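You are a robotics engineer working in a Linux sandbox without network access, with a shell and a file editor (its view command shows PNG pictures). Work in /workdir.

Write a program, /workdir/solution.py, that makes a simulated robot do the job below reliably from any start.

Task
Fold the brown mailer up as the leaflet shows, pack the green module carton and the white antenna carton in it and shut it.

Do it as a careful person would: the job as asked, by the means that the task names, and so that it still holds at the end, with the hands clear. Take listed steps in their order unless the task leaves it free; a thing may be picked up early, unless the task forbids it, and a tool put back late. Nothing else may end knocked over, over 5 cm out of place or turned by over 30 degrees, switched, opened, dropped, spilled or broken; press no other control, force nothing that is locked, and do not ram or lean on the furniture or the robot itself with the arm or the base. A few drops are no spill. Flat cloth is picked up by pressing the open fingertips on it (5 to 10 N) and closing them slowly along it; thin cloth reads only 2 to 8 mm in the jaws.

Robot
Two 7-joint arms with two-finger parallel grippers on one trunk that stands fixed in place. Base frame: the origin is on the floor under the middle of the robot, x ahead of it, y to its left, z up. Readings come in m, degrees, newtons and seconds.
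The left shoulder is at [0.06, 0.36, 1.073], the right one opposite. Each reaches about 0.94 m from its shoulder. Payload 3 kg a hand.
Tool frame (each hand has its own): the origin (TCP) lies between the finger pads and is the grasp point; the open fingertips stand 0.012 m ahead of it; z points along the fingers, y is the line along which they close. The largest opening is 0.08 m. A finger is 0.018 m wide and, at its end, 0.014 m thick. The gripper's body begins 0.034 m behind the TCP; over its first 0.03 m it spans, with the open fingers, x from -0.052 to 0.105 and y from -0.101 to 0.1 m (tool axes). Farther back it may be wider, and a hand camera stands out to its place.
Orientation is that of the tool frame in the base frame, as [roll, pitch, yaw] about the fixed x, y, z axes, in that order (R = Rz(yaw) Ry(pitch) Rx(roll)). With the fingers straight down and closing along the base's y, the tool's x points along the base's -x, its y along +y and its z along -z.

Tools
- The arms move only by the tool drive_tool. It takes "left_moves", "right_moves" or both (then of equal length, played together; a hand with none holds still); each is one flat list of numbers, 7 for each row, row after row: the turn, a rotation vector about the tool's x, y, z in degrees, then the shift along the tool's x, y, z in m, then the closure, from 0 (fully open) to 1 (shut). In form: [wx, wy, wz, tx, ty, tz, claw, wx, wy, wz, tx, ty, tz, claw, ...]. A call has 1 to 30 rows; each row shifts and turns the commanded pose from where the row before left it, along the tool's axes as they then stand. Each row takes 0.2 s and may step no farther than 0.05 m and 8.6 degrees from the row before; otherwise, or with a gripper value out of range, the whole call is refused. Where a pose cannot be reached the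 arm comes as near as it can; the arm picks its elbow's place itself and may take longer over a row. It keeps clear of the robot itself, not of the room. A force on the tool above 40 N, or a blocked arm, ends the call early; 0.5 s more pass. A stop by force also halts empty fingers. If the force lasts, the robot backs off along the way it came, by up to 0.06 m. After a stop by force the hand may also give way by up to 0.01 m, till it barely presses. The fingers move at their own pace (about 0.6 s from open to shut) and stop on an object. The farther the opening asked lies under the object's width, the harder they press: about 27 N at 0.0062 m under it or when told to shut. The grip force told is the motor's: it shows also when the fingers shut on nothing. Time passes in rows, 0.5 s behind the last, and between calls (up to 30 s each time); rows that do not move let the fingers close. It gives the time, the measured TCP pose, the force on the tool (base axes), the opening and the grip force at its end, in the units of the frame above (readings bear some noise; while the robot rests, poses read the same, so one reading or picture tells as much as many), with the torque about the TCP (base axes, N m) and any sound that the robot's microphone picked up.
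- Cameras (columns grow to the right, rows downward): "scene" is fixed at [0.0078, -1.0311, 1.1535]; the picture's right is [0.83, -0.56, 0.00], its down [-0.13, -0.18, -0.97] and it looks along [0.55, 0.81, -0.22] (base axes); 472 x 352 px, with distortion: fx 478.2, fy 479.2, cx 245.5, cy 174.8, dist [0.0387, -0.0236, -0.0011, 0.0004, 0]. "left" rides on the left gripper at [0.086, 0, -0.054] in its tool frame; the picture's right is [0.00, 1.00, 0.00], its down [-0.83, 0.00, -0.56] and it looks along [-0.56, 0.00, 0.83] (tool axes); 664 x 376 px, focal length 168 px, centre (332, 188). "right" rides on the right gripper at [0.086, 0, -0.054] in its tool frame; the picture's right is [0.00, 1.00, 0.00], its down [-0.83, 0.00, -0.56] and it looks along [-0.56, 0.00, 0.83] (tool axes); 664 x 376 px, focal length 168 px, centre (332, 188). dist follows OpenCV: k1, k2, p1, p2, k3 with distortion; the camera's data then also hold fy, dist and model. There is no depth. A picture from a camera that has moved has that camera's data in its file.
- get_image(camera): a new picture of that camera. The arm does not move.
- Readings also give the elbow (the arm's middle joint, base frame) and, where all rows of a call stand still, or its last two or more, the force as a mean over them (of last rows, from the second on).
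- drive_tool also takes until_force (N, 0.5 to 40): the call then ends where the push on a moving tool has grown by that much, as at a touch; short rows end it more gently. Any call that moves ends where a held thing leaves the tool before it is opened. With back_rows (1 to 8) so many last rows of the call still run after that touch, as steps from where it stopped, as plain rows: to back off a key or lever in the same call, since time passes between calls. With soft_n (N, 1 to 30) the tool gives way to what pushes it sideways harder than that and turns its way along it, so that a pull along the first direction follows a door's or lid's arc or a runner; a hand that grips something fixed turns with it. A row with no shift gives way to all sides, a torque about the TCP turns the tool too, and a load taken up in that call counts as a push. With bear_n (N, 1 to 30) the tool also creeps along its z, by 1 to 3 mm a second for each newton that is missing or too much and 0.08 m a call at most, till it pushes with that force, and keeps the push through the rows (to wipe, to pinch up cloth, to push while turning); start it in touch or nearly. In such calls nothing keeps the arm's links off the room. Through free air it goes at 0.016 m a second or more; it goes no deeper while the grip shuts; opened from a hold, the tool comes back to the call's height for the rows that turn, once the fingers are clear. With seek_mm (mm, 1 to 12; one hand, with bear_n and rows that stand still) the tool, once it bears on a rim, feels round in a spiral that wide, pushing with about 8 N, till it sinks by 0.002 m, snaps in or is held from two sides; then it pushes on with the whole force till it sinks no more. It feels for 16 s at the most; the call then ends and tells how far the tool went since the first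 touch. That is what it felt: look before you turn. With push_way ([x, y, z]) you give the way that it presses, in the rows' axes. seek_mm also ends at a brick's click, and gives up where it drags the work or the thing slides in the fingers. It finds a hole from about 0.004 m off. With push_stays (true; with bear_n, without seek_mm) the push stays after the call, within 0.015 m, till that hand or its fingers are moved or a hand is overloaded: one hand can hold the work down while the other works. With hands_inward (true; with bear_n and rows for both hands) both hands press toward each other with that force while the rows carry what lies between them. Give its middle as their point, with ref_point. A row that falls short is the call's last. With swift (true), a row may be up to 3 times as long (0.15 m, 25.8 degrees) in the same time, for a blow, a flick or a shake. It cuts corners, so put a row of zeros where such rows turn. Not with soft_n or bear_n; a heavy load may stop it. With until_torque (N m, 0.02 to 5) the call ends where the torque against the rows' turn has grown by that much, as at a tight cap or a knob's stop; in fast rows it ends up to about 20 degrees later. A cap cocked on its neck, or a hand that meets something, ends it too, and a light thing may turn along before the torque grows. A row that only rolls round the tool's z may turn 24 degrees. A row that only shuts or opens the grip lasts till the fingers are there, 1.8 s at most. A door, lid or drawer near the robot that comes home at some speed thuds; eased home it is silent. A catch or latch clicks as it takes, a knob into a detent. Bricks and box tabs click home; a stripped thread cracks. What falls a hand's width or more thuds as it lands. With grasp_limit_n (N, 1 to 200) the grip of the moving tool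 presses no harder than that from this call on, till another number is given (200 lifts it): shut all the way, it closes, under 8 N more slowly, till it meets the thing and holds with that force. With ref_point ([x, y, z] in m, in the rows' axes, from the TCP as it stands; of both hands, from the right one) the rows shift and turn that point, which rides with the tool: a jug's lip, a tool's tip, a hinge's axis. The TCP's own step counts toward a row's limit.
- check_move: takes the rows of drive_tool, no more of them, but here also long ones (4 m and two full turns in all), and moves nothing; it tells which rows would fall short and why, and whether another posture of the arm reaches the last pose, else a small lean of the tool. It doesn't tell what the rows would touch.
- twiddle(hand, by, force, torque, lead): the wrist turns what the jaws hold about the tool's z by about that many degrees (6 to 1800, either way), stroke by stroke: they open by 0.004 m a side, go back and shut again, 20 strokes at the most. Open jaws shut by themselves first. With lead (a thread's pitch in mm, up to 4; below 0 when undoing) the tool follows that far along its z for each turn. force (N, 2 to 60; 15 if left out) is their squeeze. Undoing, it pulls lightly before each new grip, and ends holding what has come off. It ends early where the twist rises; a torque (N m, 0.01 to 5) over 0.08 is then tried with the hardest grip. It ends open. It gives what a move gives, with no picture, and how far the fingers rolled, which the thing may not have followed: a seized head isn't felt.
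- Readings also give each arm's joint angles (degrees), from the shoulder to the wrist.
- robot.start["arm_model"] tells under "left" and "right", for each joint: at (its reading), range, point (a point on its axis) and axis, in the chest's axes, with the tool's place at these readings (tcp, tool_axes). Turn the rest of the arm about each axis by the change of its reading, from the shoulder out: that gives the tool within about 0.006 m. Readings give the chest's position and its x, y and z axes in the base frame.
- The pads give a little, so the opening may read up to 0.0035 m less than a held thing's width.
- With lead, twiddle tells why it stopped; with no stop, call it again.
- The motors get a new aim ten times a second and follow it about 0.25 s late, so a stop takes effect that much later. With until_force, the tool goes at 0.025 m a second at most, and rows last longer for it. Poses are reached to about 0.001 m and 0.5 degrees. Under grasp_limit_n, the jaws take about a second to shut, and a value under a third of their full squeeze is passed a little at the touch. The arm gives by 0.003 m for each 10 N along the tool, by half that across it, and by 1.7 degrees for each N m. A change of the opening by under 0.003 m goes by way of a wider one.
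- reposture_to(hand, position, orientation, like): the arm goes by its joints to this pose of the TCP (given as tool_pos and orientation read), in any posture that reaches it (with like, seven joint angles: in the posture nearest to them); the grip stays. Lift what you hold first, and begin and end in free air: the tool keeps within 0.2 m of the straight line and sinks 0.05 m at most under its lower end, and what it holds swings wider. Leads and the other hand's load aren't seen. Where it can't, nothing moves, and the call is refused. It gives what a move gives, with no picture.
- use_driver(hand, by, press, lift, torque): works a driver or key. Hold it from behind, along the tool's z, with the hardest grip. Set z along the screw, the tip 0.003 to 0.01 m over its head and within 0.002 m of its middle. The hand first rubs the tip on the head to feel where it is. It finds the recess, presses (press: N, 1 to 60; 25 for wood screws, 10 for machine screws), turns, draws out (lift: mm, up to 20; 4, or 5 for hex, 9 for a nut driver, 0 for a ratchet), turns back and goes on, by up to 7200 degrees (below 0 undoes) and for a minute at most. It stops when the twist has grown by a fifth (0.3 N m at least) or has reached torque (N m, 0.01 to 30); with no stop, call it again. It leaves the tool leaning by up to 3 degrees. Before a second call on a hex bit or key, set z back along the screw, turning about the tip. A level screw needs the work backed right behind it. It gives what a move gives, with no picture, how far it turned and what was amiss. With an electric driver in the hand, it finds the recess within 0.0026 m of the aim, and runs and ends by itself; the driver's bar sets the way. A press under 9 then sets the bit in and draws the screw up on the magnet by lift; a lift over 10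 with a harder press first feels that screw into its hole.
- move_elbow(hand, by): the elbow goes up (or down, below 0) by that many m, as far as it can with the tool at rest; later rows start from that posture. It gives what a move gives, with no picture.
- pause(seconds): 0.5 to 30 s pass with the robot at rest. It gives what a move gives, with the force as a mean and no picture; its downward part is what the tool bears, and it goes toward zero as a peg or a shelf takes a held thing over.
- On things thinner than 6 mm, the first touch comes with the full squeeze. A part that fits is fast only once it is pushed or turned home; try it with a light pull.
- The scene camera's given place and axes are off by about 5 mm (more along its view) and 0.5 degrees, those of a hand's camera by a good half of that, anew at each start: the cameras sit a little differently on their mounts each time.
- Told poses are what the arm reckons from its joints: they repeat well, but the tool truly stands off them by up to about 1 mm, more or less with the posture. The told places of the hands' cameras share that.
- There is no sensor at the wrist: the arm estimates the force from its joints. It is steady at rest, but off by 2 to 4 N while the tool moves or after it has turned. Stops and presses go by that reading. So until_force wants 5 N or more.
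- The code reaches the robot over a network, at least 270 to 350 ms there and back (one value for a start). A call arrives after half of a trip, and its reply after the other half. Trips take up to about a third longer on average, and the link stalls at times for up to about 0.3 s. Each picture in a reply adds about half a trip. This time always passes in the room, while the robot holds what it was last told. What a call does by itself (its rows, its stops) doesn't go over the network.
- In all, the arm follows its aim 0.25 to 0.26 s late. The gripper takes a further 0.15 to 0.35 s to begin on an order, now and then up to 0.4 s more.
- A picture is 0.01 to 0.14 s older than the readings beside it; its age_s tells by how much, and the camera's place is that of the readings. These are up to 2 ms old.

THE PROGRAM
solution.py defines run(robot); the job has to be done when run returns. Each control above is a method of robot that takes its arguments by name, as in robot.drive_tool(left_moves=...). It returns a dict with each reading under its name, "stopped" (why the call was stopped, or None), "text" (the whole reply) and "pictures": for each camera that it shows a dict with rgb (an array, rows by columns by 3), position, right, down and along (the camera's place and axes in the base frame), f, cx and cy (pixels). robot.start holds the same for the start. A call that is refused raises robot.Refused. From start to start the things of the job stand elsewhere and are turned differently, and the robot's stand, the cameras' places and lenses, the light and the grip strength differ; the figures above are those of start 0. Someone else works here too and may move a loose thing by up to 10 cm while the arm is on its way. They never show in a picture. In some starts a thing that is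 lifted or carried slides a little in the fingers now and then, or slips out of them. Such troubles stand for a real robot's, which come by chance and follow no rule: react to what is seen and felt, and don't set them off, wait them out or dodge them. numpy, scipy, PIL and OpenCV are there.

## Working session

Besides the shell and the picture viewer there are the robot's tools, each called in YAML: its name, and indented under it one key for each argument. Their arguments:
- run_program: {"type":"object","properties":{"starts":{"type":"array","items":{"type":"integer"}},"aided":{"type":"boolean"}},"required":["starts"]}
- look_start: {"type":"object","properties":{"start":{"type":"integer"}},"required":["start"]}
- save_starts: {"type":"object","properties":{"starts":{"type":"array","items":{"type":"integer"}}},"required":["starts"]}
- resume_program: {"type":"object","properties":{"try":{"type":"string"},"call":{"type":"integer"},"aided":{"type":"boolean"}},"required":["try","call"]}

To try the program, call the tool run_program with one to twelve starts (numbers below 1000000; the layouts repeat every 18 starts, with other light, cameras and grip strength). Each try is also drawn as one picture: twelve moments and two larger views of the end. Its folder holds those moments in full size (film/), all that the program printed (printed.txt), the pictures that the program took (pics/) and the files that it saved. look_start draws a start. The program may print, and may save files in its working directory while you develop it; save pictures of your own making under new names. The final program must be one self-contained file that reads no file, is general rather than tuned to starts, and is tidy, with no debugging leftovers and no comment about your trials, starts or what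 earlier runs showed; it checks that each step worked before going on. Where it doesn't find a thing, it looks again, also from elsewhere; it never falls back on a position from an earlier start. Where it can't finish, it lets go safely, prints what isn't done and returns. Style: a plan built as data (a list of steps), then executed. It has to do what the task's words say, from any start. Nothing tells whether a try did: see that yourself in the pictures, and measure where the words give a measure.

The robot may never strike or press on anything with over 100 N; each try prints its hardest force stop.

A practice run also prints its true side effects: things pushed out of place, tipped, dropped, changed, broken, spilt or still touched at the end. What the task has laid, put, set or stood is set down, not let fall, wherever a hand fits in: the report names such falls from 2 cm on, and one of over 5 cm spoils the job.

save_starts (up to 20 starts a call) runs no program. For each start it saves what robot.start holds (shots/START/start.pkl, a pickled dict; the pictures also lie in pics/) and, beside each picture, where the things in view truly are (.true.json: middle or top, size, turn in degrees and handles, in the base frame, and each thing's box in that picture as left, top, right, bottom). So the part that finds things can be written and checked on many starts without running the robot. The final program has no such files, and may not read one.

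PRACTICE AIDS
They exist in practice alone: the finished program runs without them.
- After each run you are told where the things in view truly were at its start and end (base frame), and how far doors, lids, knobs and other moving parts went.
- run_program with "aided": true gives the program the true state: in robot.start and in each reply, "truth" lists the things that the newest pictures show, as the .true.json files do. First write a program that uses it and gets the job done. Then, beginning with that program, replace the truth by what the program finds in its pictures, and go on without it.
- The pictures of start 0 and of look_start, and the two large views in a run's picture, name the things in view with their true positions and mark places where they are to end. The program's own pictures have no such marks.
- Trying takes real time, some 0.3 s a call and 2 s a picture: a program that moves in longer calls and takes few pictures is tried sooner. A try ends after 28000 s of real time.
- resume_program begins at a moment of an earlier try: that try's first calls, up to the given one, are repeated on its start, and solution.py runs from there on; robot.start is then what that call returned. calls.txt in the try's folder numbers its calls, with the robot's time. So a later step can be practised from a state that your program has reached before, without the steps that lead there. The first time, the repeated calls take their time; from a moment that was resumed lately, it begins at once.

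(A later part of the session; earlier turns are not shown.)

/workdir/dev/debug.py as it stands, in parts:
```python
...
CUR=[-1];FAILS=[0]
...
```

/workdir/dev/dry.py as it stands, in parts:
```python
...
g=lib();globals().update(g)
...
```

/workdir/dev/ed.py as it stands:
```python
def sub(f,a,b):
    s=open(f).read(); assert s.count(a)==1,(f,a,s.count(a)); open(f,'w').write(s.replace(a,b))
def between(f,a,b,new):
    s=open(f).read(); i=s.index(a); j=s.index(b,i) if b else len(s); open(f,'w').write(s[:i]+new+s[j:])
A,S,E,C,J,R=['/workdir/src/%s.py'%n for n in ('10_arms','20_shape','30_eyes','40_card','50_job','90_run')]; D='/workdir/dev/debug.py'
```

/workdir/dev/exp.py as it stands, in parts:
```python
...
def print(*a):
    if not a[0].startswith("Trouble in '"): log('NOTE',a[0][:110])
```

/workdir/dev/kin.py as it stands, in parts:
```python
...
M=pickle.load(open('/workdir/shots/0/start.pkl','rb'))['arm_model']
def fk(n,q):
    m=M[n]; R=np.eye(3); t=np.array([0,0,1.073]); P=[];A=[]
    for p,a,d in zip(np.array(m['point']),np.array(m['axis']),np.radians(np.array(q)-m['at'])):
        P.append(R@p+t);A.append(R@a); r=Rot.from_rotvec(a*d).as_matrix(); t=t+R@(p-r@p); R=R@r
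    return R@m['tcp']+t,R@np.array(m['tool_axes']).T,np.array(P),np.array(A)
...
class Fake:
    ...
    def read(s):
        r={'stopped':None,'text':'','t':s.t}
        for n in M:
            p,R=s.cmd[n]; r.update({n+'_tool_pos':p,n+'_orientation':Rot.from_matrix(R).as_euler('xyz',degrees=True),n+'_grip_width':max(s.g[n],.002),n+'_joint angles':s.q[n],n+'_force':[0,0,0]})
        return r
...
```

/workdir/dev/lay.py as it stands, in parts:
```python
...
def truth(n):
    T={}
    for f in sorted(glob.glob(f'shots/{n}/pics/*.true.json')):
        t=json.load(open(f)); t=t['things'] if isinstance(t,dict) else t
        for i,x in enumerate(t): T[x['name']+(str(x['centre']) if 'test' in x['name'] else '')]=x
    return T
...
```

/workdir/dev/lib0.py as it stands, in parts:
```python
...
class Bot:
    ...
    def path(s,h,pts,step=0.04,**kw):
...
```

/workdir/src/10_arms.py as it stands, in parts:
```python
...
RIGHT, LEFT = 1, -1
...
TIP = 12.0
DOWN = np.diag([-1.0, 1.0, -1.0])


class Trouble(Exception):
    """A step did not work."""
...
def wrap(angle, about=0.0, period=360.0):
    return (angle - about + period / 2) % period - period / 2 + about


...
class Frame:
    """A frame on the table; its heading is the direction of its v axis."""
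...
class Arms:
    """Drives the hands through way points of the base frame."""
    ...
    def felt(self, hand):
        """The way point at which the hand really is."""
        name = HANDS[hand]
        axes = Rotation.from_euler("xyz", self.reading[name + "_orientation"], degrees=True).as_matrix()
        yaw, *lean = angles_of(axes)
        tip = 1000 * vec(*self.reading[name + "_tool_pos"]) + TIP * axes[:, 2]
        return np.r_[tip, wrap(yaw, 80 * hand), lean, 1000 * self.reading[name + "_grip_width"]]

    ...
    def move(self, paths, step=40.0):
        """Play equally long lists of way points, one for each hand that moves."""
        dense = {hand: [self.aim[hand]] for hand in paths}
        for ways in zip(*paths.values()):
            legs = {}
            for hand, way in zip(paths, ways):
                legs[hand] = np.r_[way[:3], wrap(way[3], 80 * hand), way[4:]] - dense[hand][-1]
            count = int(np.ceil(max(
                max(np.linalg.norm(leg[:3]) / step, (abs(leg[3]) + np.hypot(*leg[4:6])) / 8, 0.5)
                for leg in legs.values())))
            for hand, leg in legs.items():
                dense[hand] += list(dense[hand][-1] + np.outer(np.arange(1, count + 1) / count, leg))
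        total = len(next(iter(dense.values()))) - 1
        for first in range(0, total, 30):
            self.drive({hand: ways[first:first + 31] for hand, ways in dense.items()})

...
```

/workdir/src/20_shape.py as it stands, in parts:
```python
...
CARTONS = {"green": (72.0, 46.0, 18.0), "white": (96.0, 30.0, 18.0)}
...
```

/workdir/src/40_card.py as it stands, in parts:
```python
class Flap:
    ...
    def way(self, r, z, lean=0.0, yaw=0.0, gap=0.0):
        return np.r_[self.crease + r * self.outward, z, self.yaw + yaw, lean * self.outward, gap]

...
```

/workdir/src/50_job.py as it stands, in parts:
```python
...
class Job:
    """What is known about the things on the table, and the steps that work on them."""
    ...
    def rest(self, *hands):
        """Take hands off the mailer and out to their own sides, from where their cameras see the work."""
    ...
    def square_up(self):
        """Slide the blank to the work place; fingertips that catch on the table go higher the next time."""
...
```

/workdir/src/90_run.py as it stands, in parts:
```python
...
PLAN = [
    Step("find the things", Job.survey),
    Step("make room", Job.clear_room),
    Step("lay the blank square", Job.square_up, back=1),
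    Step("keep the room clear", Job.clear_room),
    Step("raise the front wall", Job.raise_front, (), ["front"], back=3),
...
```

```bash
cd /workdir && sed -n 322,540p src/50_job.py
```

```text
        self.shift(hand, u=hand * max(290 - hand * self.aim(hand)[0], 0), z=6, step=20)
        self.go(hand, mirrored(hand, (290, 0, 30, 0, 0, 0, 0)), step=20)
        self.approach({hand: mirrored(hand, (230, 0, 30, 0, 0, 0, 0))})
        self.go(hand, mirrored(hand, (200, 0, 88, 0, 0, 0, 0)), raised(place, 76), step=20)
        self.set_down(hand, place)
        return hand

    # The steps.

    def survey(self):
        """Find the blank and the cartons, learn the cameras' mounts from the blank and choose a work place."""
        self.rest(LEFT, RIGHT)
        for outlooks in (OUTLOOKS, OUTLOOKS + SIDE_OUTLOOKS):
            for camera in self.cameras.values():
                camera.mount = np.zeros(6)
            views = self.look_round(outlooks)
            pose = fit(views, MAILER, search(views[2:], self.bends, vec(560, 0, 0), 288, 180), self.bends)[0]
            pose, _, share = fit(views, MAILER, pose, self.bends, cameras=list(self.cameras.values()))
            sightings = {colour: spot_carton(views, colour) for colour in CARTONS}
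            if share > 0.6 and all(sighting.clarity > GLIMPSED for sighting in sightings.values()):
                break
        else:
            raise Trouble("the mailer or a carton is not seen")
        self.box = Frame(*pose)
        self.cartons = {colour: sighting.pose for colour, sighting in sightings.items()}
        self.room = room_on_table(views[:-1], [(MAILER, pose), *zip(CARTON_SHAPES.values(), self.cartons.values())])
        behind = GRID[(self.room == 0) & (GRID[..., 0] > 600)]
        places = np.c_[np.arange(470, 410, -5) + BLANK_MIDDLE, np.zeros(12)]
        roomy = np.r_[distances(places[:-1], behind) > BLANK_RADIUS + 12, True]
        self.work = Frame(places[roomy][0, 0] - BLANK_MIDDLE, 0, 0)

    def slide_path(self, heading):
        """Frames that take the blank's middle to the work place and then turn it to the heading."""
        first, last = (frame.point((0, BLANK_MIDDLE, 0))[:2] for frame in (self.box, self.work))
        keys = (*first, wrap(self.box.heading)), (*last, wrap(self.box.heading)), (*last, heading)
        poses = blend(*np.array(keys) * [1, 1, 2.5], step=9) / [1, 1, 2.5]
        return [Frame(x - BLANK_MIDDLE * cos(a), y - BLANK_MIDDLE * sin(a), a) for x, y, a in poses]

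    def clear_room(self):
        """Set cartons aside that lie where the blank or the hands have to pass."""
        frames = self.slide_path(0) if self.bends["front"] < 10 else [self.box]
        swept = [MAILER.spots(frame.pose, self.bends)[0][::4] for frame in frames]
        busy = np.vstack([*swept, frames[-1].point(HANDS_ROOM)])
        self.rest(LEFT, RIGHT)
        views = self.look()
        for colour in CARTONS:
            clarity, pose = spot_carton(views, colour, self.open_table())
            if clarity < PLAIN and distances(pose if clarity > GLIMPSED else self.cartons[colour], busy) < 58:
                clarity, pose = self.find_carton(colour)
            if clarity < PLAIN:
                continue
            self.cartons[colour] = pose
            if distances(pose, busy) > 58:
                continue
            others = np.array([other for name, other in self.cartons.items() if name != colour])
            reach = np.linalg.norm(GRID[..., :2] - shoulder(RIGHT if pose[1] < 0 else LEFT), axis=-1)
            spare = np.min([distances(GRID, busy) - 60, self.room - 56, distances(GRID, others) - 120,
                            740 - reach, reach - 330], 0)
            merit = np.minimum(spare, 15) - np.linalg.norm(GRID[..., :2] - pose[:2], axis=-1) / 30
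            x, y, _ = GRID[np.unravel_index(merit.argmax(), merit.shape)]
            hand = self.pick(colour, pose)
            place = vec(x, y, TABLE + 6, 0, 0, 0, 0)
            self.arms.move({hand: [raised(place, 18)]}, 20)
            self.set_down(hand, self.box.to_local(place))
            self.cartons[colour] = vec(x, y, 0)
            self.rest(hand)

    def slide(self, height):
        """Move the blank with a fingertip in either notch between ear and wing; tells if they got there."""
        heading, before = wrap(self.box.heading), self.box.origin
        # The blank lags a few degrees behind the fingers.
        side, goal = (1, -np.clip(heading, -3.5, 3.5)) if abs(heading) < 100 else (-1, 86 * np.sign(heading))
        wide, loose = ({hand: mirrored(side * hand, (u, v, height, 90, 0, 0, 0)) for hand in HANDS}
                       for u, v in ((146, 139), (136, 137)))
        self.approach({hand: raised(wide[hand], 60) for hand in HANDS})
        if np.linalg.norm(self.box.origin - before) > 15:
            raise Trouble("the blank has been moved")
        self.go_both({hand: [raised(wide[hand], 16), raised(wide[hand], 5)] for hand in HANDS})
        for hand in HANDS:
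            self.arms.settle(hand)
        frames, arrived = self.slide_path(goal), True
        try:
            self.go_both({hand: [wide[hand], loose[hand]] for hand in HANDS}, 2)
            self.arms.move({hand: [frame.to_base(loose[hand]) for frame in frames] for hand in HANDS})
        except Trouble:
            arrived = False
        self.box = min(frames, key=lambda frame: sum(
            np.linalg.norm((frame.to_base(loose[hand]) - self.arms.aim[hand])[:3]) for hand in HANDS))
        self.go_both({hand: [raised(loose[hand], 1), raised(wide[hand], 12), raised(wide[hand], 40)]
                      for hand in HANDS}, 8)
        self.rest(LEFT, RIGHT)
        self.locate()
        return arrived

    def square_up(self):
        """Slide the blank to the work place; fingertips that catch on the table go higher the next time."""
        height = CARD / 2
        for _ in range(7):
            if not self.off_place(14, 25, 5):
                return
            height = np.clip(height + (-0.3 if self.slide(height) else 0.4), 0.8, 2.4)
        raise Trouble("the blank does not follow the fingers")

    def lift_edge(self, hand, flap, hold):
        """Lift a flat flap by friction on its edge, so that it stays a little off the table."""
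        length = flap.length

        def corner(r, z):
            return flap.way(r + 9, z + 0.3, -2)

        def stuck():
            return ((self.felt(hand) - self.aim(hand))[:2]) @ flap.outward

        self.hop(hand, corner(length - 29, 9), 60)
        self.go(hand, corner(length - 29, 0.5), step=1.2)
        table = self.felt(hand)[2] - CARD + 0.2
        self.holds[hand] = "flat"
        self.press(-hand, *hold, depth=10)
        del self.holds[hand]
        self.go(hand, corner(length - 29, 8), corner(length + 7, 8), corner(length + 7, 3), step=8)
        z, slack = table + 1.0, 2.0
        self.go(hand, corner(length + 7, z), step=0.8)
        for r in np.arange(length + 5, length - 12, -1.2):
            z = max(z + 0.6 * (table + 0.6 - self.felt(hand)[2]), table - 0.3)
            self.go(hand, corner(r, z), step=1.5)
            slack = min(slack, stuck())
            if stuck() - slack > 2:
                break
        else:
            raise Trouble("the flap's edge was not felt")
        offset = r + stuck() - slack - length
        angles = np.r_[0, span(0, 52, 5)]
        radii = length - np.interp(angles, [0, 10, 30, 50], [6, 7.5, 6.5, 4.5])
        arc = [corner(offset + r * cos(a), z + r * sin(a)) for a, r in zip(angles, radii)]
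        away = np.r_[flap.outward, 0, 0, 0, 0, 0]
        brace = self.aim(-hand) + 4 * away
        self.go_both({hand: arc, -hand: [brace] * len(arc)})
        lifted = stuck() - slack > 1.8
        self.go_both({hand: [arc[-1] + 5 * away, arc[-1] + 0.7 * length * away],
                      -hand: [brace + raised(-3 * away, 2)] * 2}, 8)
        if not lifted:
            raise Trouble("the flap's edge slipped off the fingers")

    def raise_front(self):
        """Get the open jaws round the front wall's edge, shut them and turn the wall upright."""
        flap, gap, depth, hold = FRONT_FLAP, 36.0, 20.0, (66, 20, 180, -14, 29)

        def round_edge(at, lean):
            r = flap.length * cos(at) + CARD / 2 * sin(at) - depth * sin(lean) - gap / 2 * cos(lean)
            z = CARD / 2 * (1 - cos(at)) + flap.length * sin(at) - depth * cos(lean) + gap / 2 * sin(lean)
            return flap.way(r, z, lean, 90, gap)

        if self.bends["back"] >= RAISED:
            return
        if self.bends["front"] < 19:
            self.lift_edge(RIGHT, flap, hold)
        else:
            self.hold_flat(LEFT)
        first = max(self.bends["front"], 25)
        angle = max(first + 20, 62)
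        leans = min(27, 100 - angle), 90 - angle
        self.hop(RIGHT, round_edge(first, leans[0]) + np.r_[20 * flap.outward, 0, 0, 0, 0, 0])
        ends = first, angle - 15
        self.go(RIGHT, *[round_edge(a, np.interp(a, ends, leans)) for a in span(*ends)], step=4)
        self.seize(RIGHT, CARD, "front wall")
        self.holds[RIGHT] = "edge"
        self.rest(LEFT)
        start, crease = self.aim(RIGHT), np.r_[flap.crease, CARD / 2]
        self.go(RIGHT, *[np.r_[crease + turn(-a, 0, 0) @ (start[:3] - crease), start[3:5], start[5] + a, 0]
                         for a in span(0, 90 - angle)], step=8)

    def raise_back(self):
        """Hold the back wall down and turn the floor up by the pinched front wall, to break their crease."""
        held = self.aim(RIGHT)
        hold = vec(-60, FLOOR_V + 32, CARD + 6, 180, -21, 21, 0)

        def tilted(angle):
            return held + [0, 2 * FLOOR_V * (1 - cos(angle)), 2 * FLOOR_V * sin(angle), 0, 0, 0, 0]

        if self.bends["back"] >= RAISED:
            return
        self.hop(LEFT, raised(hold, 8), 70)
        self.go(LEFT, raised(hold, -9), step=2)
        self.go(RIGHT, *map(tilted, span(0, 88)), step=8)
        self.go(RIGHT, *map(tilted, span(88, 42)), step=12)
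        self.go(LEFT, raised(hold, 15), step=6)
        self.go(LEFT, hold + [-140, 0, 60, 0, 0, 0, 0])
        self.rest(LEFT)
        self.go(RIGHT, *map(tilted, span(42, 3)), step=12)
        self.go(RIGHT, tilted(0.5), step=1.5)
        self.hold_flat(LEFT)
        self.bends["front"] = 50
        self.expect("back", 35, RAISED)

    def fold_back_wall(self):
        """Bend the back wall far over and hold it there, so that it springs back to upright."""
        def pushing(angle, radius, u, lean_u, lean_v):
            return touching(BACK_FLAP.behind(angle, radius, u), -90, lean_u, lean_v)

        def sweep(*keys, step):
            self.go(RIGHT, *[pushing(*key) for key in blend(*keys)], step=step)

        self.hold_flat(LEFT)
        self.hop(RIGHT, pushing(18, 135, 165, 55, 0), 130)
        sweep((18, 135, 165, 55, 0), (18, 135, 110, 55, 0), (35, 138, 110, 60, 0), (70, 145, 108, 58, 20),
              (125, 140, 106, 50, 28), (125, 130, 70, 35, 32), (125, 55, 30, 20, 32), step=12)
        sweep((125, 55, 30, 20, 32), (157, 55, 30, 20, 28), step=3)
        self.robot.pause(seconds=12)
        sweep((157, 55, 30, 20, 28), (125, 55, 30, 20, 32), (105, 130, 70, 35, 32), (100, 140, 106, 50, 28),
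              (70, 145, 108, 58, 20), (70, 145, 190, 58, 20), step=12)
        self.rest(RIGHT)
        self.bends.update({("back ear", side): -20 for side in HANDS})
        self.expect("back", 91, 80)

    def fold_front_wall(self):
        """Bend the front wall far over and hold it there, so that it springs back to upright."""
        def pushing(angle):
            early = np.interp(angle, [70, 135], [1, 0])
            return touching(FRONT_FLAP.behind(angle, 55, -28), 45 * early, -6 * early, -12 - 15 * early)
```

```bash
cd /workdir && ls dev && cat dev/kin.py && cat dev/dry.py | head -120; ls; ls runs 2>/dev/null | tail -12
```

```text
build.py
clear.py
core.py
debug.py
dry.py
ear.py
ed.py
exp.py
exp_drop.py
fin.py
fl.py
guard.py
kin.py
lay.py
lib0.py
mont.py
ov.py
r.sh
rect.py
reg.py
s.py
side.py
ss.sh
vis.py
# offline arm model: FK/IK, fake robot, clearance to panels
import pickle,glob,numpy as np
from scipy.spatial.transform import Rotation as Rot
np.set_printoptions(precision=1,suppress=True,linewidth=200)
M=pickle.load(open('/workdir/shots/0/start.pkl','rb'))['arm_model']
def fk(n,q):
    m=M[n]; R=np.eye(3); t=np.array([0,0,1.073]); P=[];A=[]
    for p,a,d in zip(np.array(m['point']),np.array(m['axis']),np.radians(np.array(q)-m['at'])):
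        P.append(R@p+t);A.append(R@a); r=Rot.from_rotvec(a*d).as_matrix(); t=t+R@(p-r@p); R=R@r
    return R@m['tcp']+t,R@np.array(m['tool_axes']).T,np.array(P),np.array(A)
def ik(n,q,p,R,it=12):
    q=np.array(q,float); lo,hi=np.array(M[n]['range']).T
    for i in range(it):
        x,X,P,A=fk(n,q); e=np.r_[p-x,Rot.from_matrix(R@X.T).as_rotvec()*.3]
        J=np.vstack([np.cross(A,x-P).T,A.T*.3]); Ji=J.T@np.linalg.inv(J@J.T+1e-4*np.eye(6))
        z=np.zeros(7); z[2]=-np.radians(q[2])*.3
        d=Ji@e+(np.eye(7)-Ji@J)@z*(i<it-3)
        q=np.clip(q+np.clip(np.degrees(d),-8,8),lo,hi)
    return q,np.linalg.norm(e)*1000
class Fake:
    Refused=RuntimeError
    def __init__(s,q=None):
        s.q=q or {n:np.array([3,8,0,136,31,41,-112.]) for n in M}; s.cmd={n:fk(n,s.q[n])[:2] for n in M}; s.g={n:.08 for n in M}; s.t=0; s.hook=None; s.say=True
    def read(s):
        r={'stopped':None,'text':'','t':s.t}
        for n in M:
            p,R=s.cmd[n]; r.update({n+'_tool_pos':p,n+'_orientation':Rot.from_matrix(R).as_euler('xyz',degrees=True),n+'_grip_width':max(s.g[n],.002),n+'_joint angles':s.q[n],n+'_force':[0,0,0]})
        return r
    def pause(s,seconds): s.t+=seconds+.4; return s.read()
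    def reposture_to(s,hand,position,orientation,like):
        s.cmd[hand]=np.array(position),Rot.from_euler('xyz',orientation,degrees=True).as_matrix(); s.q[hand]=ik(hand,like,*s.cmd[hand],60)[0]
        if s.say: print('  reposture',hand)
        return s.read()
    def drive_tool(s,**k):
        rows={n:np.reshape(k[n+'_moves'],(-1,7)) for n in M if n+'_moves' in k}; Q={n:[] for n in rows}; E=0; out=[]
        for i in range(len(next(iter(rows.values())))):
            for n,r in rows.items():
                p,R=s.cmd[n]; s.cmd[n]=p+R@r[i,3:6],R@Rot.from_rotvec(r[i,:3],degrees=True).as_matrix(); s.g[n]=.08*(1-r[i,6])
                s.q[n],e=ik(n,s.q[n],*s.cmd[n]); Q[n].append(s.q[n]); E=max(E,e)
            s.t+=.2
            if s.hook: out.append(s.hook(s))
        s.t+=.9
        for n in rows:
            q=np.array(Q[n]); lo,hi=np.array(M[n]['range']).T; m=np.minimum(q-lo,hi-q).min(0)
            s.margin=min(getattr(s,'margin',(99,)),(round(m.min()),n[0]+'J%d'%(m.argmin()+1))); s.sing=min(getattr(s,'sing',99),np.abs(q[:,5]).min()); s.E=max(getattr(s,'E',0),E); s.jump=max(getattr(s,'jump',0),np.abs(np.diff(q,axis=0)).max() if len(q)>1 else 0)
            if s.say: print('%5.1f'%s.t,n[0],np.round(s.q[n]).astype(int),'margin J%d %d'%(m.argmin()+1,m.min()),'ERR %.0f'%E if E>1 else '',min(out) if out else '')
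        return s.read()
def parts(n,q,gap):
    """solid parts: boxes (name,centre,R,half) and capsules (name,a,b,r), mm"""
    x,X,P,A=fk(n,q); tip=x*1000+12*X[:,2]; P=P*1000; B=lambda nm,c,h:(nm,tip+X@c,X,np.array(h,float)); T=lambda *c:tip+X@c
    boxes=[B('finger',(0,k*(gap/2+7),-9),(9,7,9)) for k in(1,-1)]+[B('finger2',(0,k*(gap/2+16),-35),(10,14,12)) for k in(1,-1)]+[B('body',(0,0,-58),(21,100,12)),B('body2',(0,0,-90),(31,102,22))]
    caps=[('cam',T(90,0,-72),T(50,0,-100),13),('j7',T(0,0,-125),T(0,0,-220),48),('j6',P[5]-A[5]*20,P[5]+A[5]*20,58),('fore',P[3],P[4],55)]
    return boxes,caps
def clearance(pts,n,q,gap,skip=()):
    b,c=parts(n,q,gap); o=[]
    for nm,ce,R,h in b:
        d=np.abs((pts-ce)@R)-h; o.append(((np.linalg.norm(np.maximum(d,0),axis=1)+np.minimum(d.max(1),0)).min(),nm))
    for nm,a,e,r in c:
        t=np.clip((pts-a)@(e-a)/((e-a)@(e-a)),0,1); o.append((np.linalg.norm(pts-a-t[:,None]*(e-a),axis=1).min()-r,nm))
    d,nm=min(x for x in o if x[1] not in skip); return round(d),nm
def lib():
    g={}; exec(''.join(open(f).read() for f in sorted(glob.glob('/workdir/src/*.py'))),g)
    g.update(log=lambda *a:0,snap=lambda *a:0,F=lambda *a:0); g['Job'].locate=lambda s,*a,**k:0
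    return g
def cloud(g,box,angles,skip=()):
    import cv2
    out={}; pl=dict(zip(g['PANELS'],g['MAILER'].placements(box.pose,angles)))
    for n,(_,_,_,o) in g['PANELS'].items():
        if n in skip: continue
        o=np.array(o,float); e=np.vstack([np.linspace(a,b,int(np.linalg.norm(b-a)/4)+2) for a,b in zip(o,np.roll(o,-1,0))])
        G=[(u,v) for u in np.arange(o[:,0].min(),o[:,0].max(),7) for v in np.arange(o[:,1].min(),o[:,1].max(),7) if cv2.pointPolygonTest(o.astype('f4'),(u,v),False)>0]
        p=np.vstack([e]+([G] if G else [])); R,t=pl[n]; out[n]=p@R[:,:2].T+t
    return out
def watch(r,g,box,angles,hands=('right',),skip=(),parts_skip=()):
    C=cloud(g,box,angles,skip)
    r.hook=lambda s:min((*clearance(p,h,s.q[h],s.g[h]*1000,parts_skip),str(n)) for n,p in C.items() for h in hands)
# offline dry run of the whole plan: joint margins per step
import sys; sys.path.insert(0,'/workdir/dev')
from kin import *
from lay import truth
g=lib();globals().update(g)
Job.seize=lambda s,h,w,n:s.grip(h,0)
Job.look=lambda s,*a:[0]
g['spot_carton']=lambda v,c,*a:Sighting(1,vec(650,330 if c=='green' else -330,20)); g['carton_among']=lambda *a:True
_f=Job.felt
def felt(s,h):
    w=_f(s,h); w[6]=30 if s.arms.aim[h][6]<1 else 9; s.arms.clicks+=1
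    if w[2]<70 and w[1]<-100: w[1]=min(w[1],-133)
    return w
Job.felt=felt
def tell(r): o='%d%s%s%s'%(*r.margin,' E%d'%r.E if r.E>1 else '',' j%d'%r.jump if r.jump>30 else '')+(' s%d'%r.sing if r.sing<7 else ''); r.sing=99; r.margin=(99,'');r.E=r.jump=0; return o
if __name__=='__main__':
  for x in [a+',' for a in sys.argv[1:]]:
    r=Fake(); r.say=False; r.margin=(99,'');r.E=r.jump=0; j=Job(r); j.work=j.box=Frame(*(eval(x)+(0,0))[:3]); j.room=1; j.rest(LEFT,RIGHT); j.cartons={c:g['spot_carton'](0,c).pose for c in CARTONS}; o=[]
    for i,s in enumerate(PLAN):
        if s.action in (Job.survey,Job.clear_room,Job.square_up): continue
        s.action(j,*s.arguments); o.append('%d:%s'%(i,tell(r)))
    print(x,round(r.t),' | '.join(o))
  if len(sys.argv)==1:
    for n in range(18):
        t=truth(n)['brown mailer']; r=Fake(); r.say=False; j=Job(r); j.box=Frame(t['centre'][0]*1000,t['centre'][1]*1000,wrap(t['yaw']+90)); j.work=Frame(420 if n in(1,14) else 470,0,0)
        j.rest(LEFT,RIGHT); j.square_up(); print(n,tell(r),round(r.t),end=' | ')
bak
dev
pics
runs
shots
solution.py
src
start0
summ.py
078_start3009
078_start3010
078_start3011
079_start3007
080_start3012
080_start3013
080_start3014
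080_start3015
080_start3016
080_start3017
080_start3019
080_start3023
```

```bash
cd /workdir && ls runs/080_start3016 | head -50; grep -n "leant" -r runs/080_start3016/*.txt | cut -c1-400 | head; cat dev/debug.py
```

```text
calls.txt
film
film.png
log.txt
looks.pkl
pics
printed.txt
solution.py
state_0.pkl
state_1.pkl
state_10.pkl
state_11.pkl
state_12.pkl
state_13.pkl
state_14.pkl
state_15.pkl
state_16.pkl
state_17.pkl
state_18.pkl
state_19.pkl
state_2.pkl
state_20.pkl
state_21.pkl
state_22.pkl
state_3.pkl
state_4.pkl
state_5.pkl
state_6.pkl
state_7.pkl
state_8.pkl
state_9.pkl
runs/080_start3016/log.txt:490:1179.0 L -163 137 124 -265 -80 1 60 err [-74.4 -11.7  21.5  67.3  24.9   0.7] w72.3 |  the left forearm leant on something, up to 39 N hardest press of base, trunk or arm so far: 38 N stopped in row 19 (left hand): the arm was blocked; the commanded pose is now the measured one
runs/080_start3016/log.txt:493:1186.0 L -297 109 170 -97 -20 3 80 | W=(497,-39,752,8,0) box=(490,-7,741,7,0) the left forearm leant on something, up to 26 N hardest press of base, trunk or arm so far: 38 N
runs/080_start3016/log.txt:507:1216.4 L -163 137 124 -265 -80 1 60 err [-73.6 -11.9  22.8  67.7  24.8   0.7] w72.2 | G=(490,28,752,7,0) the left forearm leant on something, up to 55 N hardest press of base, trunk or arm so far: 38 N stopped in row 19 (left hand): the arm was blocked (forearm on something outside); the commanded pos
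runs/080_start3016/log.txt:510:1222.9 L -295 109 170 -97 -20 3 80 w78.2 |  the left forearm leant on something, up to 15 N hardest press of base, trunk or arm so far: 38 N
runs/080_start3016/log.txt:524:1253.6 L -163 137 124 -265 -80 1 60 err [-73.  -12.4  22.3  67.9  24.8   0.5] w67.5 |  the left forearm leant on something, up to 57 N hardest press of base, trunk or arm so far: 39 N stopped in row 19 (left hand): the arm was blocked (forearm on something outside); the commanded pos
runs/080_start3016/log.txt:527:1256.9 L -294 108 170 -97 -20 3 80 err [ 57.9  16.3 -24.1 -99.1 -35.1  -0.6] w62.6 |  the left forearm leant on something, up to 24 N hardest press of base, trunk or arm so far: 39 N stopped in row 4 (left hand): the arm was blocked; the commanded pose is now the measured one
runs/080_start3016/log.txt:530:1259.9 R 94 -44 92 0 0 -8 46 |  the left forearm leant on something, up to 5 N hardest press of base, trunk or arm so far: 39 N
runs/080_start3016/log.txt:531:1264.1 R 301 32 170 83 20 -3 80 |  the left forearm leant on something, up to 8 N hardest press of base, trunk or arm so far: 39 N
runs/080_start3016/log.txt:532:1269.1 L -294 108 170 -97 -20 3 80 |  the left forearm leant on something, up to 4 N hardest press of base, trunk or arm so far: 39 N
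runs/080_start3016/log.txt:543:1292.5 L -163 137 124 -265 -80 1 60 err [-73.1 -12.3  21.9  67.7  24.7   0.5] w72.3 |  the left forearm leant on something, up to 49 N hardest press of base, trunk or arm so far: 39 N stopped in row 19 (left hand): the arm was blocked (forearm on something outside); the commanded pos


# ---- development wrapper ----
import pickle, base64, traceback, zlib
np.set_printoptions(precision=1,suppress=True,linewidth=200)
def log(*a): open('log.txt','a').write(' '.join(str(x) for x in a)+'\n')
def things(r):
    T=r.get('truth',[]); return T['things'] if isinstance(T,dict) else T
def abbr(n): return ''.join(w[0] for w in n[13:].split())
_last={}
def changes(r,full=False):
    out=[]
    for t in things(r):
        if t['name']=='brown mailer': k,v='box',(*[round(x*1000) for x in t['centre']],round(wrap(t['yaw']+90)),t['tilt'])
        elif t['name'].startswith('brown mailer') and 'now' in t: k,v=abbr(t['name']),round(t['now'])
        elif 'carton' in t['name'] and 'centre' in t: k,v=t['name'][0].upper(),(*[round(x*1000) for x in t['centre']],round(t['yaw']),t['tilt'])
        else: continue
        if (full and v) or np.abs(np.array(_last.get(k,0))-v).max()>1: out.append('%s=%s'%(k,str(v).replace(' ',''))); _last[k]=v
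    return ' '.join(sorted(out))
QUIET=[0]
def tr(k,r=None):
    for t in things(r or JOB.arms.reading):
        if t['name'].startswith('brown mailer') and abbr(t['name'])==k: return t
_drive=Arms.drive
def guard(s,paths):
    h=next(iter(paths)); ws=paths[h]; o=paths.get(-h,[s.aim[-h]])[-1]
    if min(np.linalg.norm((w-o)[:2]) for w in ws)>260 or (len(ws)==2 and np.linalg.norm((ws[0]-ws[1])[:3])<3): return
    n=min(ws,key=lambda w:np.linalg.norm((w-o)[:2])); d=np.r_[(o-n)[:2]/np.linalg.norm((o-n)[:2]),0,0,0,0,0]; bad=[]
    for k in (24,12):
        P={**paths,h:[ws[0]]+[w+k*d for w in ws[1:]]}
        t=s.robot.check_move(**{HANDS[g]+'_moves':[float(x) for a,b in zip(W,W[1:]) for x in s.row(a,b)] for g,W in P.items()})['text']
        if 'meet' not in t: break
        bad=[k,re.search(r'row \d+',t)[0],len(ws)-1]
    if bad: log('   GUARD',s.reading['t'],*bad)
def drive(s,paths,*a):
    if GUARD: guard(s,paths)
    try: _drive(s,paths,*a)
    finally:
        B=JOB.box or Frame(0,0,90); o=[]
        for h,ws in paths.items():
            c=B.to_local(ws[-1]); e=B.to_local(s.felt(h))-c
            o+=[HANDS[h][0].upper(),' '.join('%d'%round(x) for x in c)]+(['err',e[:6] if abs(e[3:6]).max()>1.2 else e[:3]] if abs(e[:6]).max()>1.2 else [])+(['w%.1f'%(e[6]+c[6])] if abs(e[6])>.6 else [])
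            if s.load(h)>24: o+=['%dN'%s.load(h)]
            if JOINTS: o+=[[round(x) for x in s.reading[HANDS[h]+'_joint angles']]]
        if not QUIET[0]: log(s.reading['t'],*o,'|',changes(s.reading),*[l[:100] for l in s.reading['text'].split('\n') if not l.startswith(("left","right","t:","chest","stops so"))])
Arms.drive=drive
_rep=Arms.reposture
def rep(s,h,w,l):
    t=s.reading['t']; _rep(s,h,w,l)
    if s.reading['t']>t: log(s.reading['t'],'reposture',h,(s.felt(h)-s.aim[h])[:6],[round(x) for x in s.reading[HANDS[h]+'_joint angles']])
Arms.reposture=rep
PIV={'back wall':(0,61.5),'front wall':(0,-61.5),'left outer wall':(-98.3,0),'right outer wall':(98.3,0)}
def true_frame(r):
    p=[];q=[]
    for t in things(r):
        if not t['name'].startswith('brown mailer'): continue
        n=t['name'][13:]
        if n=='':
            c=complex(*t['centre'][:2])*1000; p+=[-50,50]; q+=[c+k*np.exp(1j*np.radians(t['yaw'])) for k in (-50,50)]
        if n in PIV: p.append(complex(*PIV[n])); q.append(complex(*t['pivot'][:2])*1000)
    if len(p)<2: return None
    p=np.array(p);q=np.array(q); r=((q-q.mean())*np.conj(p-p.mean())).sum(); r/=abs(r); o=q.mean()-r*p.mean()
    return Frame(o.real,o.imag,wrap(np.degrees(np.angle(r))+90))
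NAMES={'fw':'front','bw':'back','l':'lid','tf':'tuck',**{c+k:(n,sd) for c,sd in(('l',-1),('r',1)) for k,n in dict(fe='front ear',be='back ear',lw='wing',ow='outer',wt='ridge',iw='inner').items()}}
def true_bends(r): return {NAMES[abbr(t['name'])]:t['now'] for t in things(r) if t['name'].startswith('brown mailer') and 'now' in t}

LOOKS=[];NPIC=[0];TR=[[]]
def _look(s,*names):
    R={n:s.robot.get_image(camera=n) for n in names or CAMERAS}; TR[0]=sum((things(r) for r in R.values()),[]); V=[]
    for n,r in R.items():
        V.append(View(r['pictures'][n],s.cameras[n])); V[-1].n=(NPIC[0],n); NPIC[0]+=1
    return V
Job.look=_look
def rec(fn,views,*a):
    LOOKS.append(dict(fn=fn,step=CUR[0],n=[v.n for v in views],a=a,cams={k:dict(c.__dict__) for k,c in JOB.cameras.items()},truth=TR[0])); pickle.dump(LOOKS,open('looks.pkl','wb'))
INV={v:k for k,v in NAMES.items()}
_follow=follow
def follow(views,pose,bends,doubtful):
    rec('follow',views,pose,dict(bends),doubtful); p,b=_follow(views,pose,bends,doubtful); r={'truth':TR[0]}; T=true_frame(r); tb=true_bends(r)
    e=np.r_[p[:2]-T.pose[:2],wrap(p[2]-T.pose[2])] if T else vec(0)
    log('   see#%d'%(len(LOOKS)-1),p,'%.2f'%SHARE[0],*(['ERR',e] if np.abs(e).max()>1.5 else []),*['%s=%d/%s'%(INV[k],v,'%d'%tb[k] if k in tb else '?') for k,v in b.items() if k in doubtful or abs(tb.get(k,v)-v)>6],'|',changes(r))
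    return p,b
_fit=fit;SHARE=[0]
def fit(*a,**k):
    r=_fit(*a,**k); SHARE[0]=r[2]; return r
_spot=spot_carton
def spot_carton(views,colour,*a):
    rec('spot_carton',views,colour); r=_spot(views,colour,*a); p=r.pose; t=[t for t in TR[0] if t['name'].startswith(colour) and 'carton' in t['name']]
    e=np.r_[p[:2]-1000*vec(*t[0]['centre'][:2]),wrap(p[2]-t[0]['yaw'],0,180)] if t and p is not None else vec(0)
    if r.clarity<.75 or abs(e).max()>2 or len(views)==1: log('   carton#%d'%(len(LOOKS)-1),colour,len(views),p,'%.2f'%r.clarity,e)
    return r
_among=carton_among
def carton_among(view,*a):
    rec('carton_among',[view],*a); r=_among(view,*a); log('   among#%d'%(len(LOOKS)-1),r.sum()>55,r.sum(),((a[0][r]-JOB.box.origin)@JOB.box.axes).mean(0) if r.any() else ''); return r
def snap(*cams):
    JOB.look(*(cams or ('scene',))); log('   snap',NPIC[0],changes({'truth':TR[0]}))
_init=Job.__init__
def init(job,robot):
    global JOB
    JOB=job; _init(job,robot)
    if STATE:
        st=pickle.loads(zlib.decompress(base64.b64decode(STATE))); job.arms.aim=st.pop('aim')
        for k,d in st.pop('cameras').items(): job.cameras[k].__dict__.update(d)
        job.__dict__.update({k:(Frame(*v[1:]) if isinstance(v,tuple) and v[:1]==('Frame',) else v) for k,v in st.items()})
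Job.__init__=init
class Stop(Exception): pass
CUR=[-1];FAILS=[0]
def wrapped(i,step):
    def act(job,*a):
        if i<FIRST and CUR[0]<0: return
        CUR[0]=i
        st={k:(('Frame',*v.pose) if isinstance(v,Frame) else v) for k,v in job.__dict__.items() if k not in('robot','arms')}
        t=job.robot.pause(seconds=.5)['t']; st['aim']=job.arms.aim; st['cameras']={k:c.__dict__ for k,c in job.cameras.items()}
        if job.room is not None: st['room']=job.room.round().astype('i2')
        if not __import__('os').path.exists('state_%d.pkl'%i): pickle.dump((t,zlib.compress(pickle.dumps(st))),open('state_%d.pkl'%i,'wb'))
        log('STEP',i,step.name,t)
        if i>LAST: raise Stop()
        try: step.action(job,*a)
        except Exception as e:
            known=isinstance(e,(Trouble,job.robot.Refused)); FAILS[0]+=1
            log('FAIL',repr(e)[:170] if known else traceback.format_exc(),[[round(x) for x in job.arms.reading[n+'_joint angles']] for n in ('left','right')]); snap('left','right','scene')
            if not known or FAILS[0]>MAXFAIL: raise Stop()
            raise
    return step._replace(action=act)
_run=run
def run(robot):
    PLAN[:]=[wrapped(i,s) for i,s in enumerate(PLAN+[Step('end',lambda j:0)])]
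    try: _run(robot)
    except Stop: pass
def F(h): return vec(*JOB.arms.reading[HANDS[h]+'_force'])@JOB.box.axes
```

```bash
cd /workdir && python3 -c "
import sys; sys.path.insert(0,'dev')
from kin import *
x,X,P,A=fk('left',[-73,55,71,134,9,28,-209])
print(x*1000); print(X); print(P*1000)
print(M['left']['range'])
"
```

```text
[586.5 255.2 890.2]
[[ 1.  -0.2  0.1]
 [-0.1 -0.6 -0.8]
 [ 0.2  0.8 -0.6]]
[[  60.   360.  1073. ]
 [  60.   360.  1073. ]
 [ 135.6  607.5 1254.3]
 [ 214.8  599.4 1232.3]
 [ 484.9  404.4 1024.4]
 [ 484.9  404.4 1024.4]
 [ 578.1  337.   947.1]]
[[-164.0, 164.0], [-99.0, 99.0], [-164.0, 164.0], [6.0, 174.0], [-164.0, 164.0], [-33.0, 179.0], [-209.0, 119.0]]
```

```bash
cd /workdir && sed -n 484,493p runs/080_start3016/log.txt | cut -c1-220; cat > /tmp/yaws.py <<'E'
import sys; sys.path.insert(0,'/workdir/dev'); sys.argv=sys.argv[:1]
import dry; from dry import *
rng={}
_m=Arms.move
def mv(s,paths,step=40.):
    _m(s,paths,step)
    for h,ws in paths.items():
        for w in ws:
            y=wrap(h*w[3],45); k=(CUR[0],h); a=rng.get(k,(999,-999)); rng[k]=(min(a[0],y),max(a[1],y))
Arms.move=mv; CUR=[0]
for hd in (-8,8):
    r=Fake(); r.say=False; r.margin=(99,'');r.E=r.jump=0; j=Job(r); j.work=j.box=Frame(470,0,hd); j.room=1; j.rest(LEFT,RIGHT); j.cartons={c:g['spot_carton'](0,c).pose for c in CARTONS}
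    for i,s in enumerate(PLAN):
        if s.action in (Job.survey,Job.clear_room,Job.square_up,Job.pack): continue
        CUR[0]=i
        if i==20: j.bends['lid']=10
        try: s.action(j,*s.arguments)
        except Exception as e: print(i,repr(e))
for n in range(18):
    CUR[0]='slide'
    t=truth(n)['brown mailer']; r=Fake(); r.say=False; j=Job(r); j.box=Frame(t['centre'][0]*1000,t['centre'][1]*1000,wrap(t['yaw']+90)); j.work=Frame(420 if n in(1,14) else 470,0,0)
    j.rest(LEFT,RIGHT); j.square_up()
print({k:tuple(round(x) for x in v) for k,v in rng.items() if v[0]<-60 or v[1]>150})
E
python3 /tmp/yaws.py
```

```text
1166.4 R 95 -38 85 0 0 -8 60 | 
   see#59 [489.9  -8.9   7.3] 0.80 rlw=90/98 | 
1169.6 R 95 -38 47 0 0 -8 60 err [1.2 0.4 0.8] | 
1171.2 R 95 -38 47 0 0 -8 30 | 
1172.6 R 95 -38 47 0 0 -8 0 w9.1 | 
1174.0 R 95 -38 42 0 0 -8 0 err [-0.6  0.   5.2] w9.1 | 
1179.0 L -163 137 124 -265 -80 1 60 err [-74.4 -11.7  21.5  67.3  24.9   0.7] w72.3 |  the left forearm leant on something, up to 39 N hardest press of base, trunk or arm so far: 38 N stopped in row 19 (left hand): the a
FAIL Trouble('stopped in row 19 (left hand): the arm was blocked; the commanded pose is now the measured one') [[-73, 55, 71, 134, 9, 28, -209], [36, 20, -4, 145, -12, 8, 36]]
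   snap 166 
1186.0 L -297 109 170 -97 -20 3 80 | W=(497,-39,752,8,0) box=(490,-7,741,7,0) the left forearm leant on something, up to 26 N hardest press of base, trunk or arm so far: 38 N
{(4, -1): (90, 188), (5, -1): (82, 188), (6, 1): (-98, 90), (20, 1): (-90, 90), (21, 1): (-90, 90), (22, -1): (-90, 90), (23, -1): (-98, 90), ('slide', -1): (-4, 184), ('slide', 1): (-4, 184)}
```

```bash
cd /workdir && python3 - <<'E'
exec(open('dev/ed.py').read())
sub(A,'DOWN = np.diag([-1.0, 1.0, -1.0])\n','DOWN = np.diag([-1.0, 1.0, -1.0])\n# The middle of the right wrist\'s range of yaw; the left one mirrors it.\nMID_YAW = 45\n')
sub(A,'wrap(yaw, 80 * hand)','wrap(yaw, MID_YAW * hand)')
sub(A,'wrap(way[3], 80 * hand)','wrap(way[3], MID_YAW * hand)')
E
grep -n "80 \* hand" src/*.py; awk '/STEP 4 /,/STEP 6 /' runs/080_start3016/log.txt | cut -c1-200 | sed -n 18,75p
```

```text
src/50_job.py:303:        self.shift(hand, u=280 * hand - self.aim(hand)[0])
89.5 R 58 -106 47 0 0 2 0 err [-0.3 -2.9  1.2] L 66 16 1 -180 -14 29 0 err [-0.   5.3  6.8] | box=(477,5,741,-2,0) fw=47
91.7 R 58 -150 47 0 0 2 0 L 66 19 3 -180 -14 29 0 err [0.1 2.3 5.2] | fw=19
92.9 R 58 -150 110 0 0 2 0 | 
97.3 R 58 -114 110 90 0 -27 36 w39.0 | 
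98.9 R 58 -114 17 90 0 -27 36 | 
102.8 R 58 -80 37 90 0 -28 36 err [ 0.2 -2.1 -0.5] | fw=42
104.2 R 58 -80 37 90 0 -28 0 err [0.3 0.1 1.4] w2.9 | fw=60
105.6 L 66 19 18 -180 -14 29 0 | 
110.5 L -298 75 170 -88 -20 -1 80 | 
112.7 R 58 -61 41 90 0 0 0 err [-0.2  1.2  2.8] w2.7 | fw=88
STEP 5 raise the back wall 114.1
117.9 L -60 94 70 -180 -21 21 0 | 
119.4 L -60 94 17 -180 -21 21 0 | 
122.0 L -60 94 0 -180 -21 21 0 err [-0.1  0.4  7.3] | 
128.8 R 58 22 158 90 0 0 0 err [ 0.5 -1.6  0.3] w3.8 | box=(505,3,794,-2,57) bw=57 fw=53
131.0 R 58 58 164 90 0 0 0 err [ 0.3 -0.9  2.1] w5.0 | box=(519,2,800,-2,71) bw=71 fw=49 low=2
134.0 R 58 -30 124 90 0 0 0 w2.1 | box=(486,4,775,-2,32) bw=32 fw=66
135.6 L -60 94 24 -180 -21 21 0 | box=(495,4,774,-2,31) fw=60
137.2 L -200 93 69 -180 -21 21 0 | 
141.7 L -298 75 170 -88 -20 -1 80 | 
144.3 R 58 -61 48 90 0 0 0 err [ 0.4  1.8 10.7] w1.9 27N | box=(481,4,742,-2,0) bw=27 fw=85
146.1 R 58 -61 43 90 0 0 0 err [ 0.5  2.6 16.2] w1.8 |  stopped in row 4 (right hand): the force on the tool passed its limit at 44 N (the readings are from
FAIL Trouble('stopped in row 4 (right hand): the force on the tool passed its limit at 44 N (the readings are from after the stop); the commanded pose is now the measured one' [[10, 7, -8, 135, 32, 42
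   snap 25 
149.0 R 58 -59 59 90 0 -1 46 | box=(493,4,763,-1,20) fw=51 low=0
150.6 R 58 -59 104 90 0 -1 46 | box=(494,4,769,-2,26)
153.4 R 302 99 170 92 20 1 80 err [ 0.5  0.8 -1.5] | 
155.0 reposture 1 [ 0.2  0.4 -0.1  0.   0.   0.1] [1, 6, 1, 136, 31, 42, -112]
   see#9 [488.2   6.1  -1.6] 0.51 ERR [-6.1  2.1 -0. ] fw=92/? bw=0/? | 
STEP 4 raise the front wall 158.6
161.1 L -190 0 50 -90 -22 0 66 | box=(493,4,765,-2,22)
   see#10 [488.3   5.8  -1.6] 0.47 ERR [-4.5  1.9 -0.1] fw=97/49 bw=2/25 | 
164.6 L -190 0 14 -90 -22 0 66 | box=(487,4,742,-2,0)
167.1 L -190 0 -2 -90 -22 0 66 err [-0.5  0.4  7.4] | 
170.2 R 58 -64 110 90 0 18 36 | 
172.0 R 58 -64 39 90 0 18 36 | 
174.3 R 58 -43 37 90 0 28 36 | 
175.7 R 58 -43 37 90 0 28 0 | 
FAIL Trouble('the front wall is not in the jaws') [[12, 27, 8, 138, 64, 19, -134], [22, 32, 12, 119, 11, 53, -64]]
   snap 34 
178.3 R 58 -43 37 90 0 28 0 | 
179.3 R 58 -43 37 90 0 28 0 | 
181.5 R 58 -22 77 90 0 28 0 err [-1.3 -0.9 -0.5] | 
184.1 R 304 80 170 92 20 1 80 | 
185.6 L -190 0 13 -90 -22 0 66 | 
188.0 L -296 63 170 -88 -20 -1 80 | 
   see#11 [485.8   4.6  -1.5] 0.54 fw=48/? | 
STEP 1 make room 191.5
   carton#12 green 3 [704.6 390.7  83.3] 0.50 [-18.4  12.7 -40.7]
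STEP 2 lay the blank square 194.9
196.9 R 146 139 62 90 0 0 0 L -146 139 62 -90 0 0 0 | 
   see#14 [485.6   4.5  -1.4] 0.40 ERR [-1.7  0.6  0.2] bw=12/25 | 
200.6 R 146 139 6 90 0 0 0 L -146 139 6 -90 0 0 0 | box=(490,4,759,-2,17)
203.2 R 136 137 2 90 0 0 0 L -136 137 2 -90 0 0 0 | box=(494,4,769,-2,26)
204.9 R 135 128 2 93 0 0 0 L -136 114 2 -87 0 0 0 | box=(477,0,769,0,26)
207.1 R 146 139 42 90 0 0 0 L -146 139 42 -90 0 0 0 | 
209.5 L -299 98 170 -92 -20 1 80 R 301 82 170 88 20 -1 80 | 
   see#15 [471.    0.7   0.3] 0.52 ERR [-6.3  1.5  0.1] | 
```

```bash
cd /workdir && for d in runs/078_* runs/080_*; do echo -n "$d: "; awk '/STEP 5 /,/STEP 6 /' $d/log.txt | grep -E "^[0-9.]+ R " | sed -n 3,4p | cut -c1-110 | tr '\n' '#'; echo; done
```

```text
runs/078_start2029: 163.1 R 58 -30 124 90 0 0 0 err [ 0.8 -0.1  1.3] w2.7 | box=(481,17,781,0,39) bw=38 fw=50#173.5 R 58 -61 48 90 0 0 0 w2.7 | box=(465,17,742,-1,1) bw=33 fw=87#
runs/078_start3000: 251.7 R 58 -30 124 90 0 0 0 err [ 0.2 -0.   1.4] w2.8 | box=(480,18,782,-1,41) bw=41 fw=48#262.6 R 58 -61 48 90 0 0 0 w2.8 | box=(465,19,744,-1,2) bw=34 fw=86#
runs/078_start3002: 210.2 R 58 -30 124 90 0 0 0 w2.8 | box=(438,-16,782,2,41) bw=40 fw=49#221.4 R 58 -61 48 90 0 0 0 w2.8 | box=(423,-16,744,2,2) bw=34 fw=86#
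runs/078_start3003: 163.4 R 58 -30 124 90 0 0 0 w2.4 | box=(488,0,780,-1,39) bw=38 fw=51 low=0#173.6 R 58 -61 48 90 0 0 0 w2.4 | box=(472,1,742,-2,1) bw=33 fw=88#
runs/078_start3004: 136.8 R 58 -30 124 90 0 0 0 err [-0.   0.1  1.9] w2.7 | box=(480,17,783,-1,41) bw=41 fw=48#147.2 R 58 -61 48 90 0 0 0 w2.7 | box=(464,17,744,-1,3) bw=34 fw=86#
runs/078_start3005: 169.5 R 58 -30 124 90 0 0 0 w2.5 | box=(480,17,780,0,38) bw=38 fw=51#179.9 R 58 -61 48 90 0 0 0 w2.5 | box=(464,16,742,-1,1) bw=33 fw=87#
runs/078_start3006: 133.6 R 58 -30 124 90 0 0 0 w2.5 | box=(479,2,780,-1,38) bw=38 fw=52 low=0#145.5 R 58 -61 48 90 0 0 0 w2.5 | box=(463,2,742,-2,0) bw=33 fw=88#
runs/078_start3007: 176.4 R 58 -30 124 90 0 0 0 w2.7 | box=(446,2,780,2,39) bw=38 fw=52 low=0#186.8 R 58 -61 48 90 0 0 0 w2.7 | box=(430,2,742,1,1) bw=34 fw=88#
runs/078_start3008: 165.4 R 58 -30 124 90 0 0 0 w2.6 | box=(482,-22,780,1,38) bw=38 fw=51 low=0#175.7 R 58 -61 48 90 0 0 0 w2.6 | box=(465,-23,742,0,0) bw=33 fw=88#
runs/078_start3009: 183.6 R 58 -30 124 90 0 0 0 err [-0.3  0.1  1.7] w2.6 | box=(481,19,781,-1,39) bw=39 fw=51 low=0#193.8 R 58 -61 48 90 0 0 0 w2.9 | box=(466,20,742,-1,1) bw=33 fw=87#
runs/078_start3010: 137.2 R 58 -30 124 90 0 0 0 w2.8 | box=(489,3,782,-2,41) bw=40 fw=48#147.5 R 58 -61 48 90 0 0 0 w2.8 | box=(473,3,744,-2,2) bw=34 fw=87#
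runs/078_start3011: 155.9 R 58 -30 124 90 0 0 0 w2.6 | box=(483,-20,781,1,39) bw=38 fw=50#165.8 R 58 -61 48 90 0 0 0 err [0.  1.  1.9] w2.6 | box=(467,-21,743,0,1) bw=33 fw=87#
runs/080_start3012: 166.8 R 58 -30 124 90 0 0 0 w2.3 | box=(480,15,780,0,38) bw=38 fw=52 low=0#177.1 R 58 -61 48 90 0 0 0 w2.3 | box=(464,15,742,-1,1) bw=33 fw=88#
runs/080_start3013: 172.8 R 58 -30 124 90 0 0 0 w2.9 | box=(480,-16,781,1,39) bw=39 fw=50#183.1 R 58 -61 48 90 0 0 0 w2.7 | box=(464,-17,743,0,1) bw=34 fw=88#
runs/080_start3014: 170.5 R 58 -30 124 90 0 0 0 w2.9 | box=(480,-15,782,1,40) bw=40 fw=49#180.7 R 58 -61 48 90 0 0 0 w2.9 | box=(464,-16,744,0,2) bw=34 fw=87#
runs/080_start3015: 221.1 R 58 -30 124 90 0 0 0 w2.9 | box=(481,16,781,-1,40) bw=40 fw=49#231.4 R 58 -61 48 90 0 0 0 w2.9 | box=(465,16,743,-1,2) bw=34 fw=87#
runs/080_start3016: 134.0 R 58 -30 124 90 0 0 0 w2.1 | box=(486,4,775,-2,32) bw=32 fw=66#144.3 R 58 -61 48 90 0 0 0 err [ 0.4  1.8 10.7] w1.9 27N | box=(481,4,742,-2,0) bw=27 fw=85#
runs/080_start3017: 197.0 R 58 10 153 90 0 0 0 w2.8 | box=(499,15,797,0,63) bw=62 fw=27#208.3 R 58 10 153 90 0 0 46 | box=(501,14,788,-1,48) bw=47#
runs/080_start3019: 165.4 R 58 -30 124 90 0 0 0 w2.6 | box=(478,17,781,0,40) bw=39 fw=50#175.6 R 58 -61 48 90 0 0 0 w2.6 | box=(462,18,743,-1,2) bw=34 fw=87#
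runs/080_start3023: 178.0 R 58 -30 124 90 0 0 0 err [ 0.1 -0.1  1.5] w2.7 | box=(482,18,781,0,39) bw=39 fw=50 low=0#189.3 R 58 -61 48 90 0 0 0 w2.7 | box=(467,18,742,-1,1) bw=33 fw=86#
```

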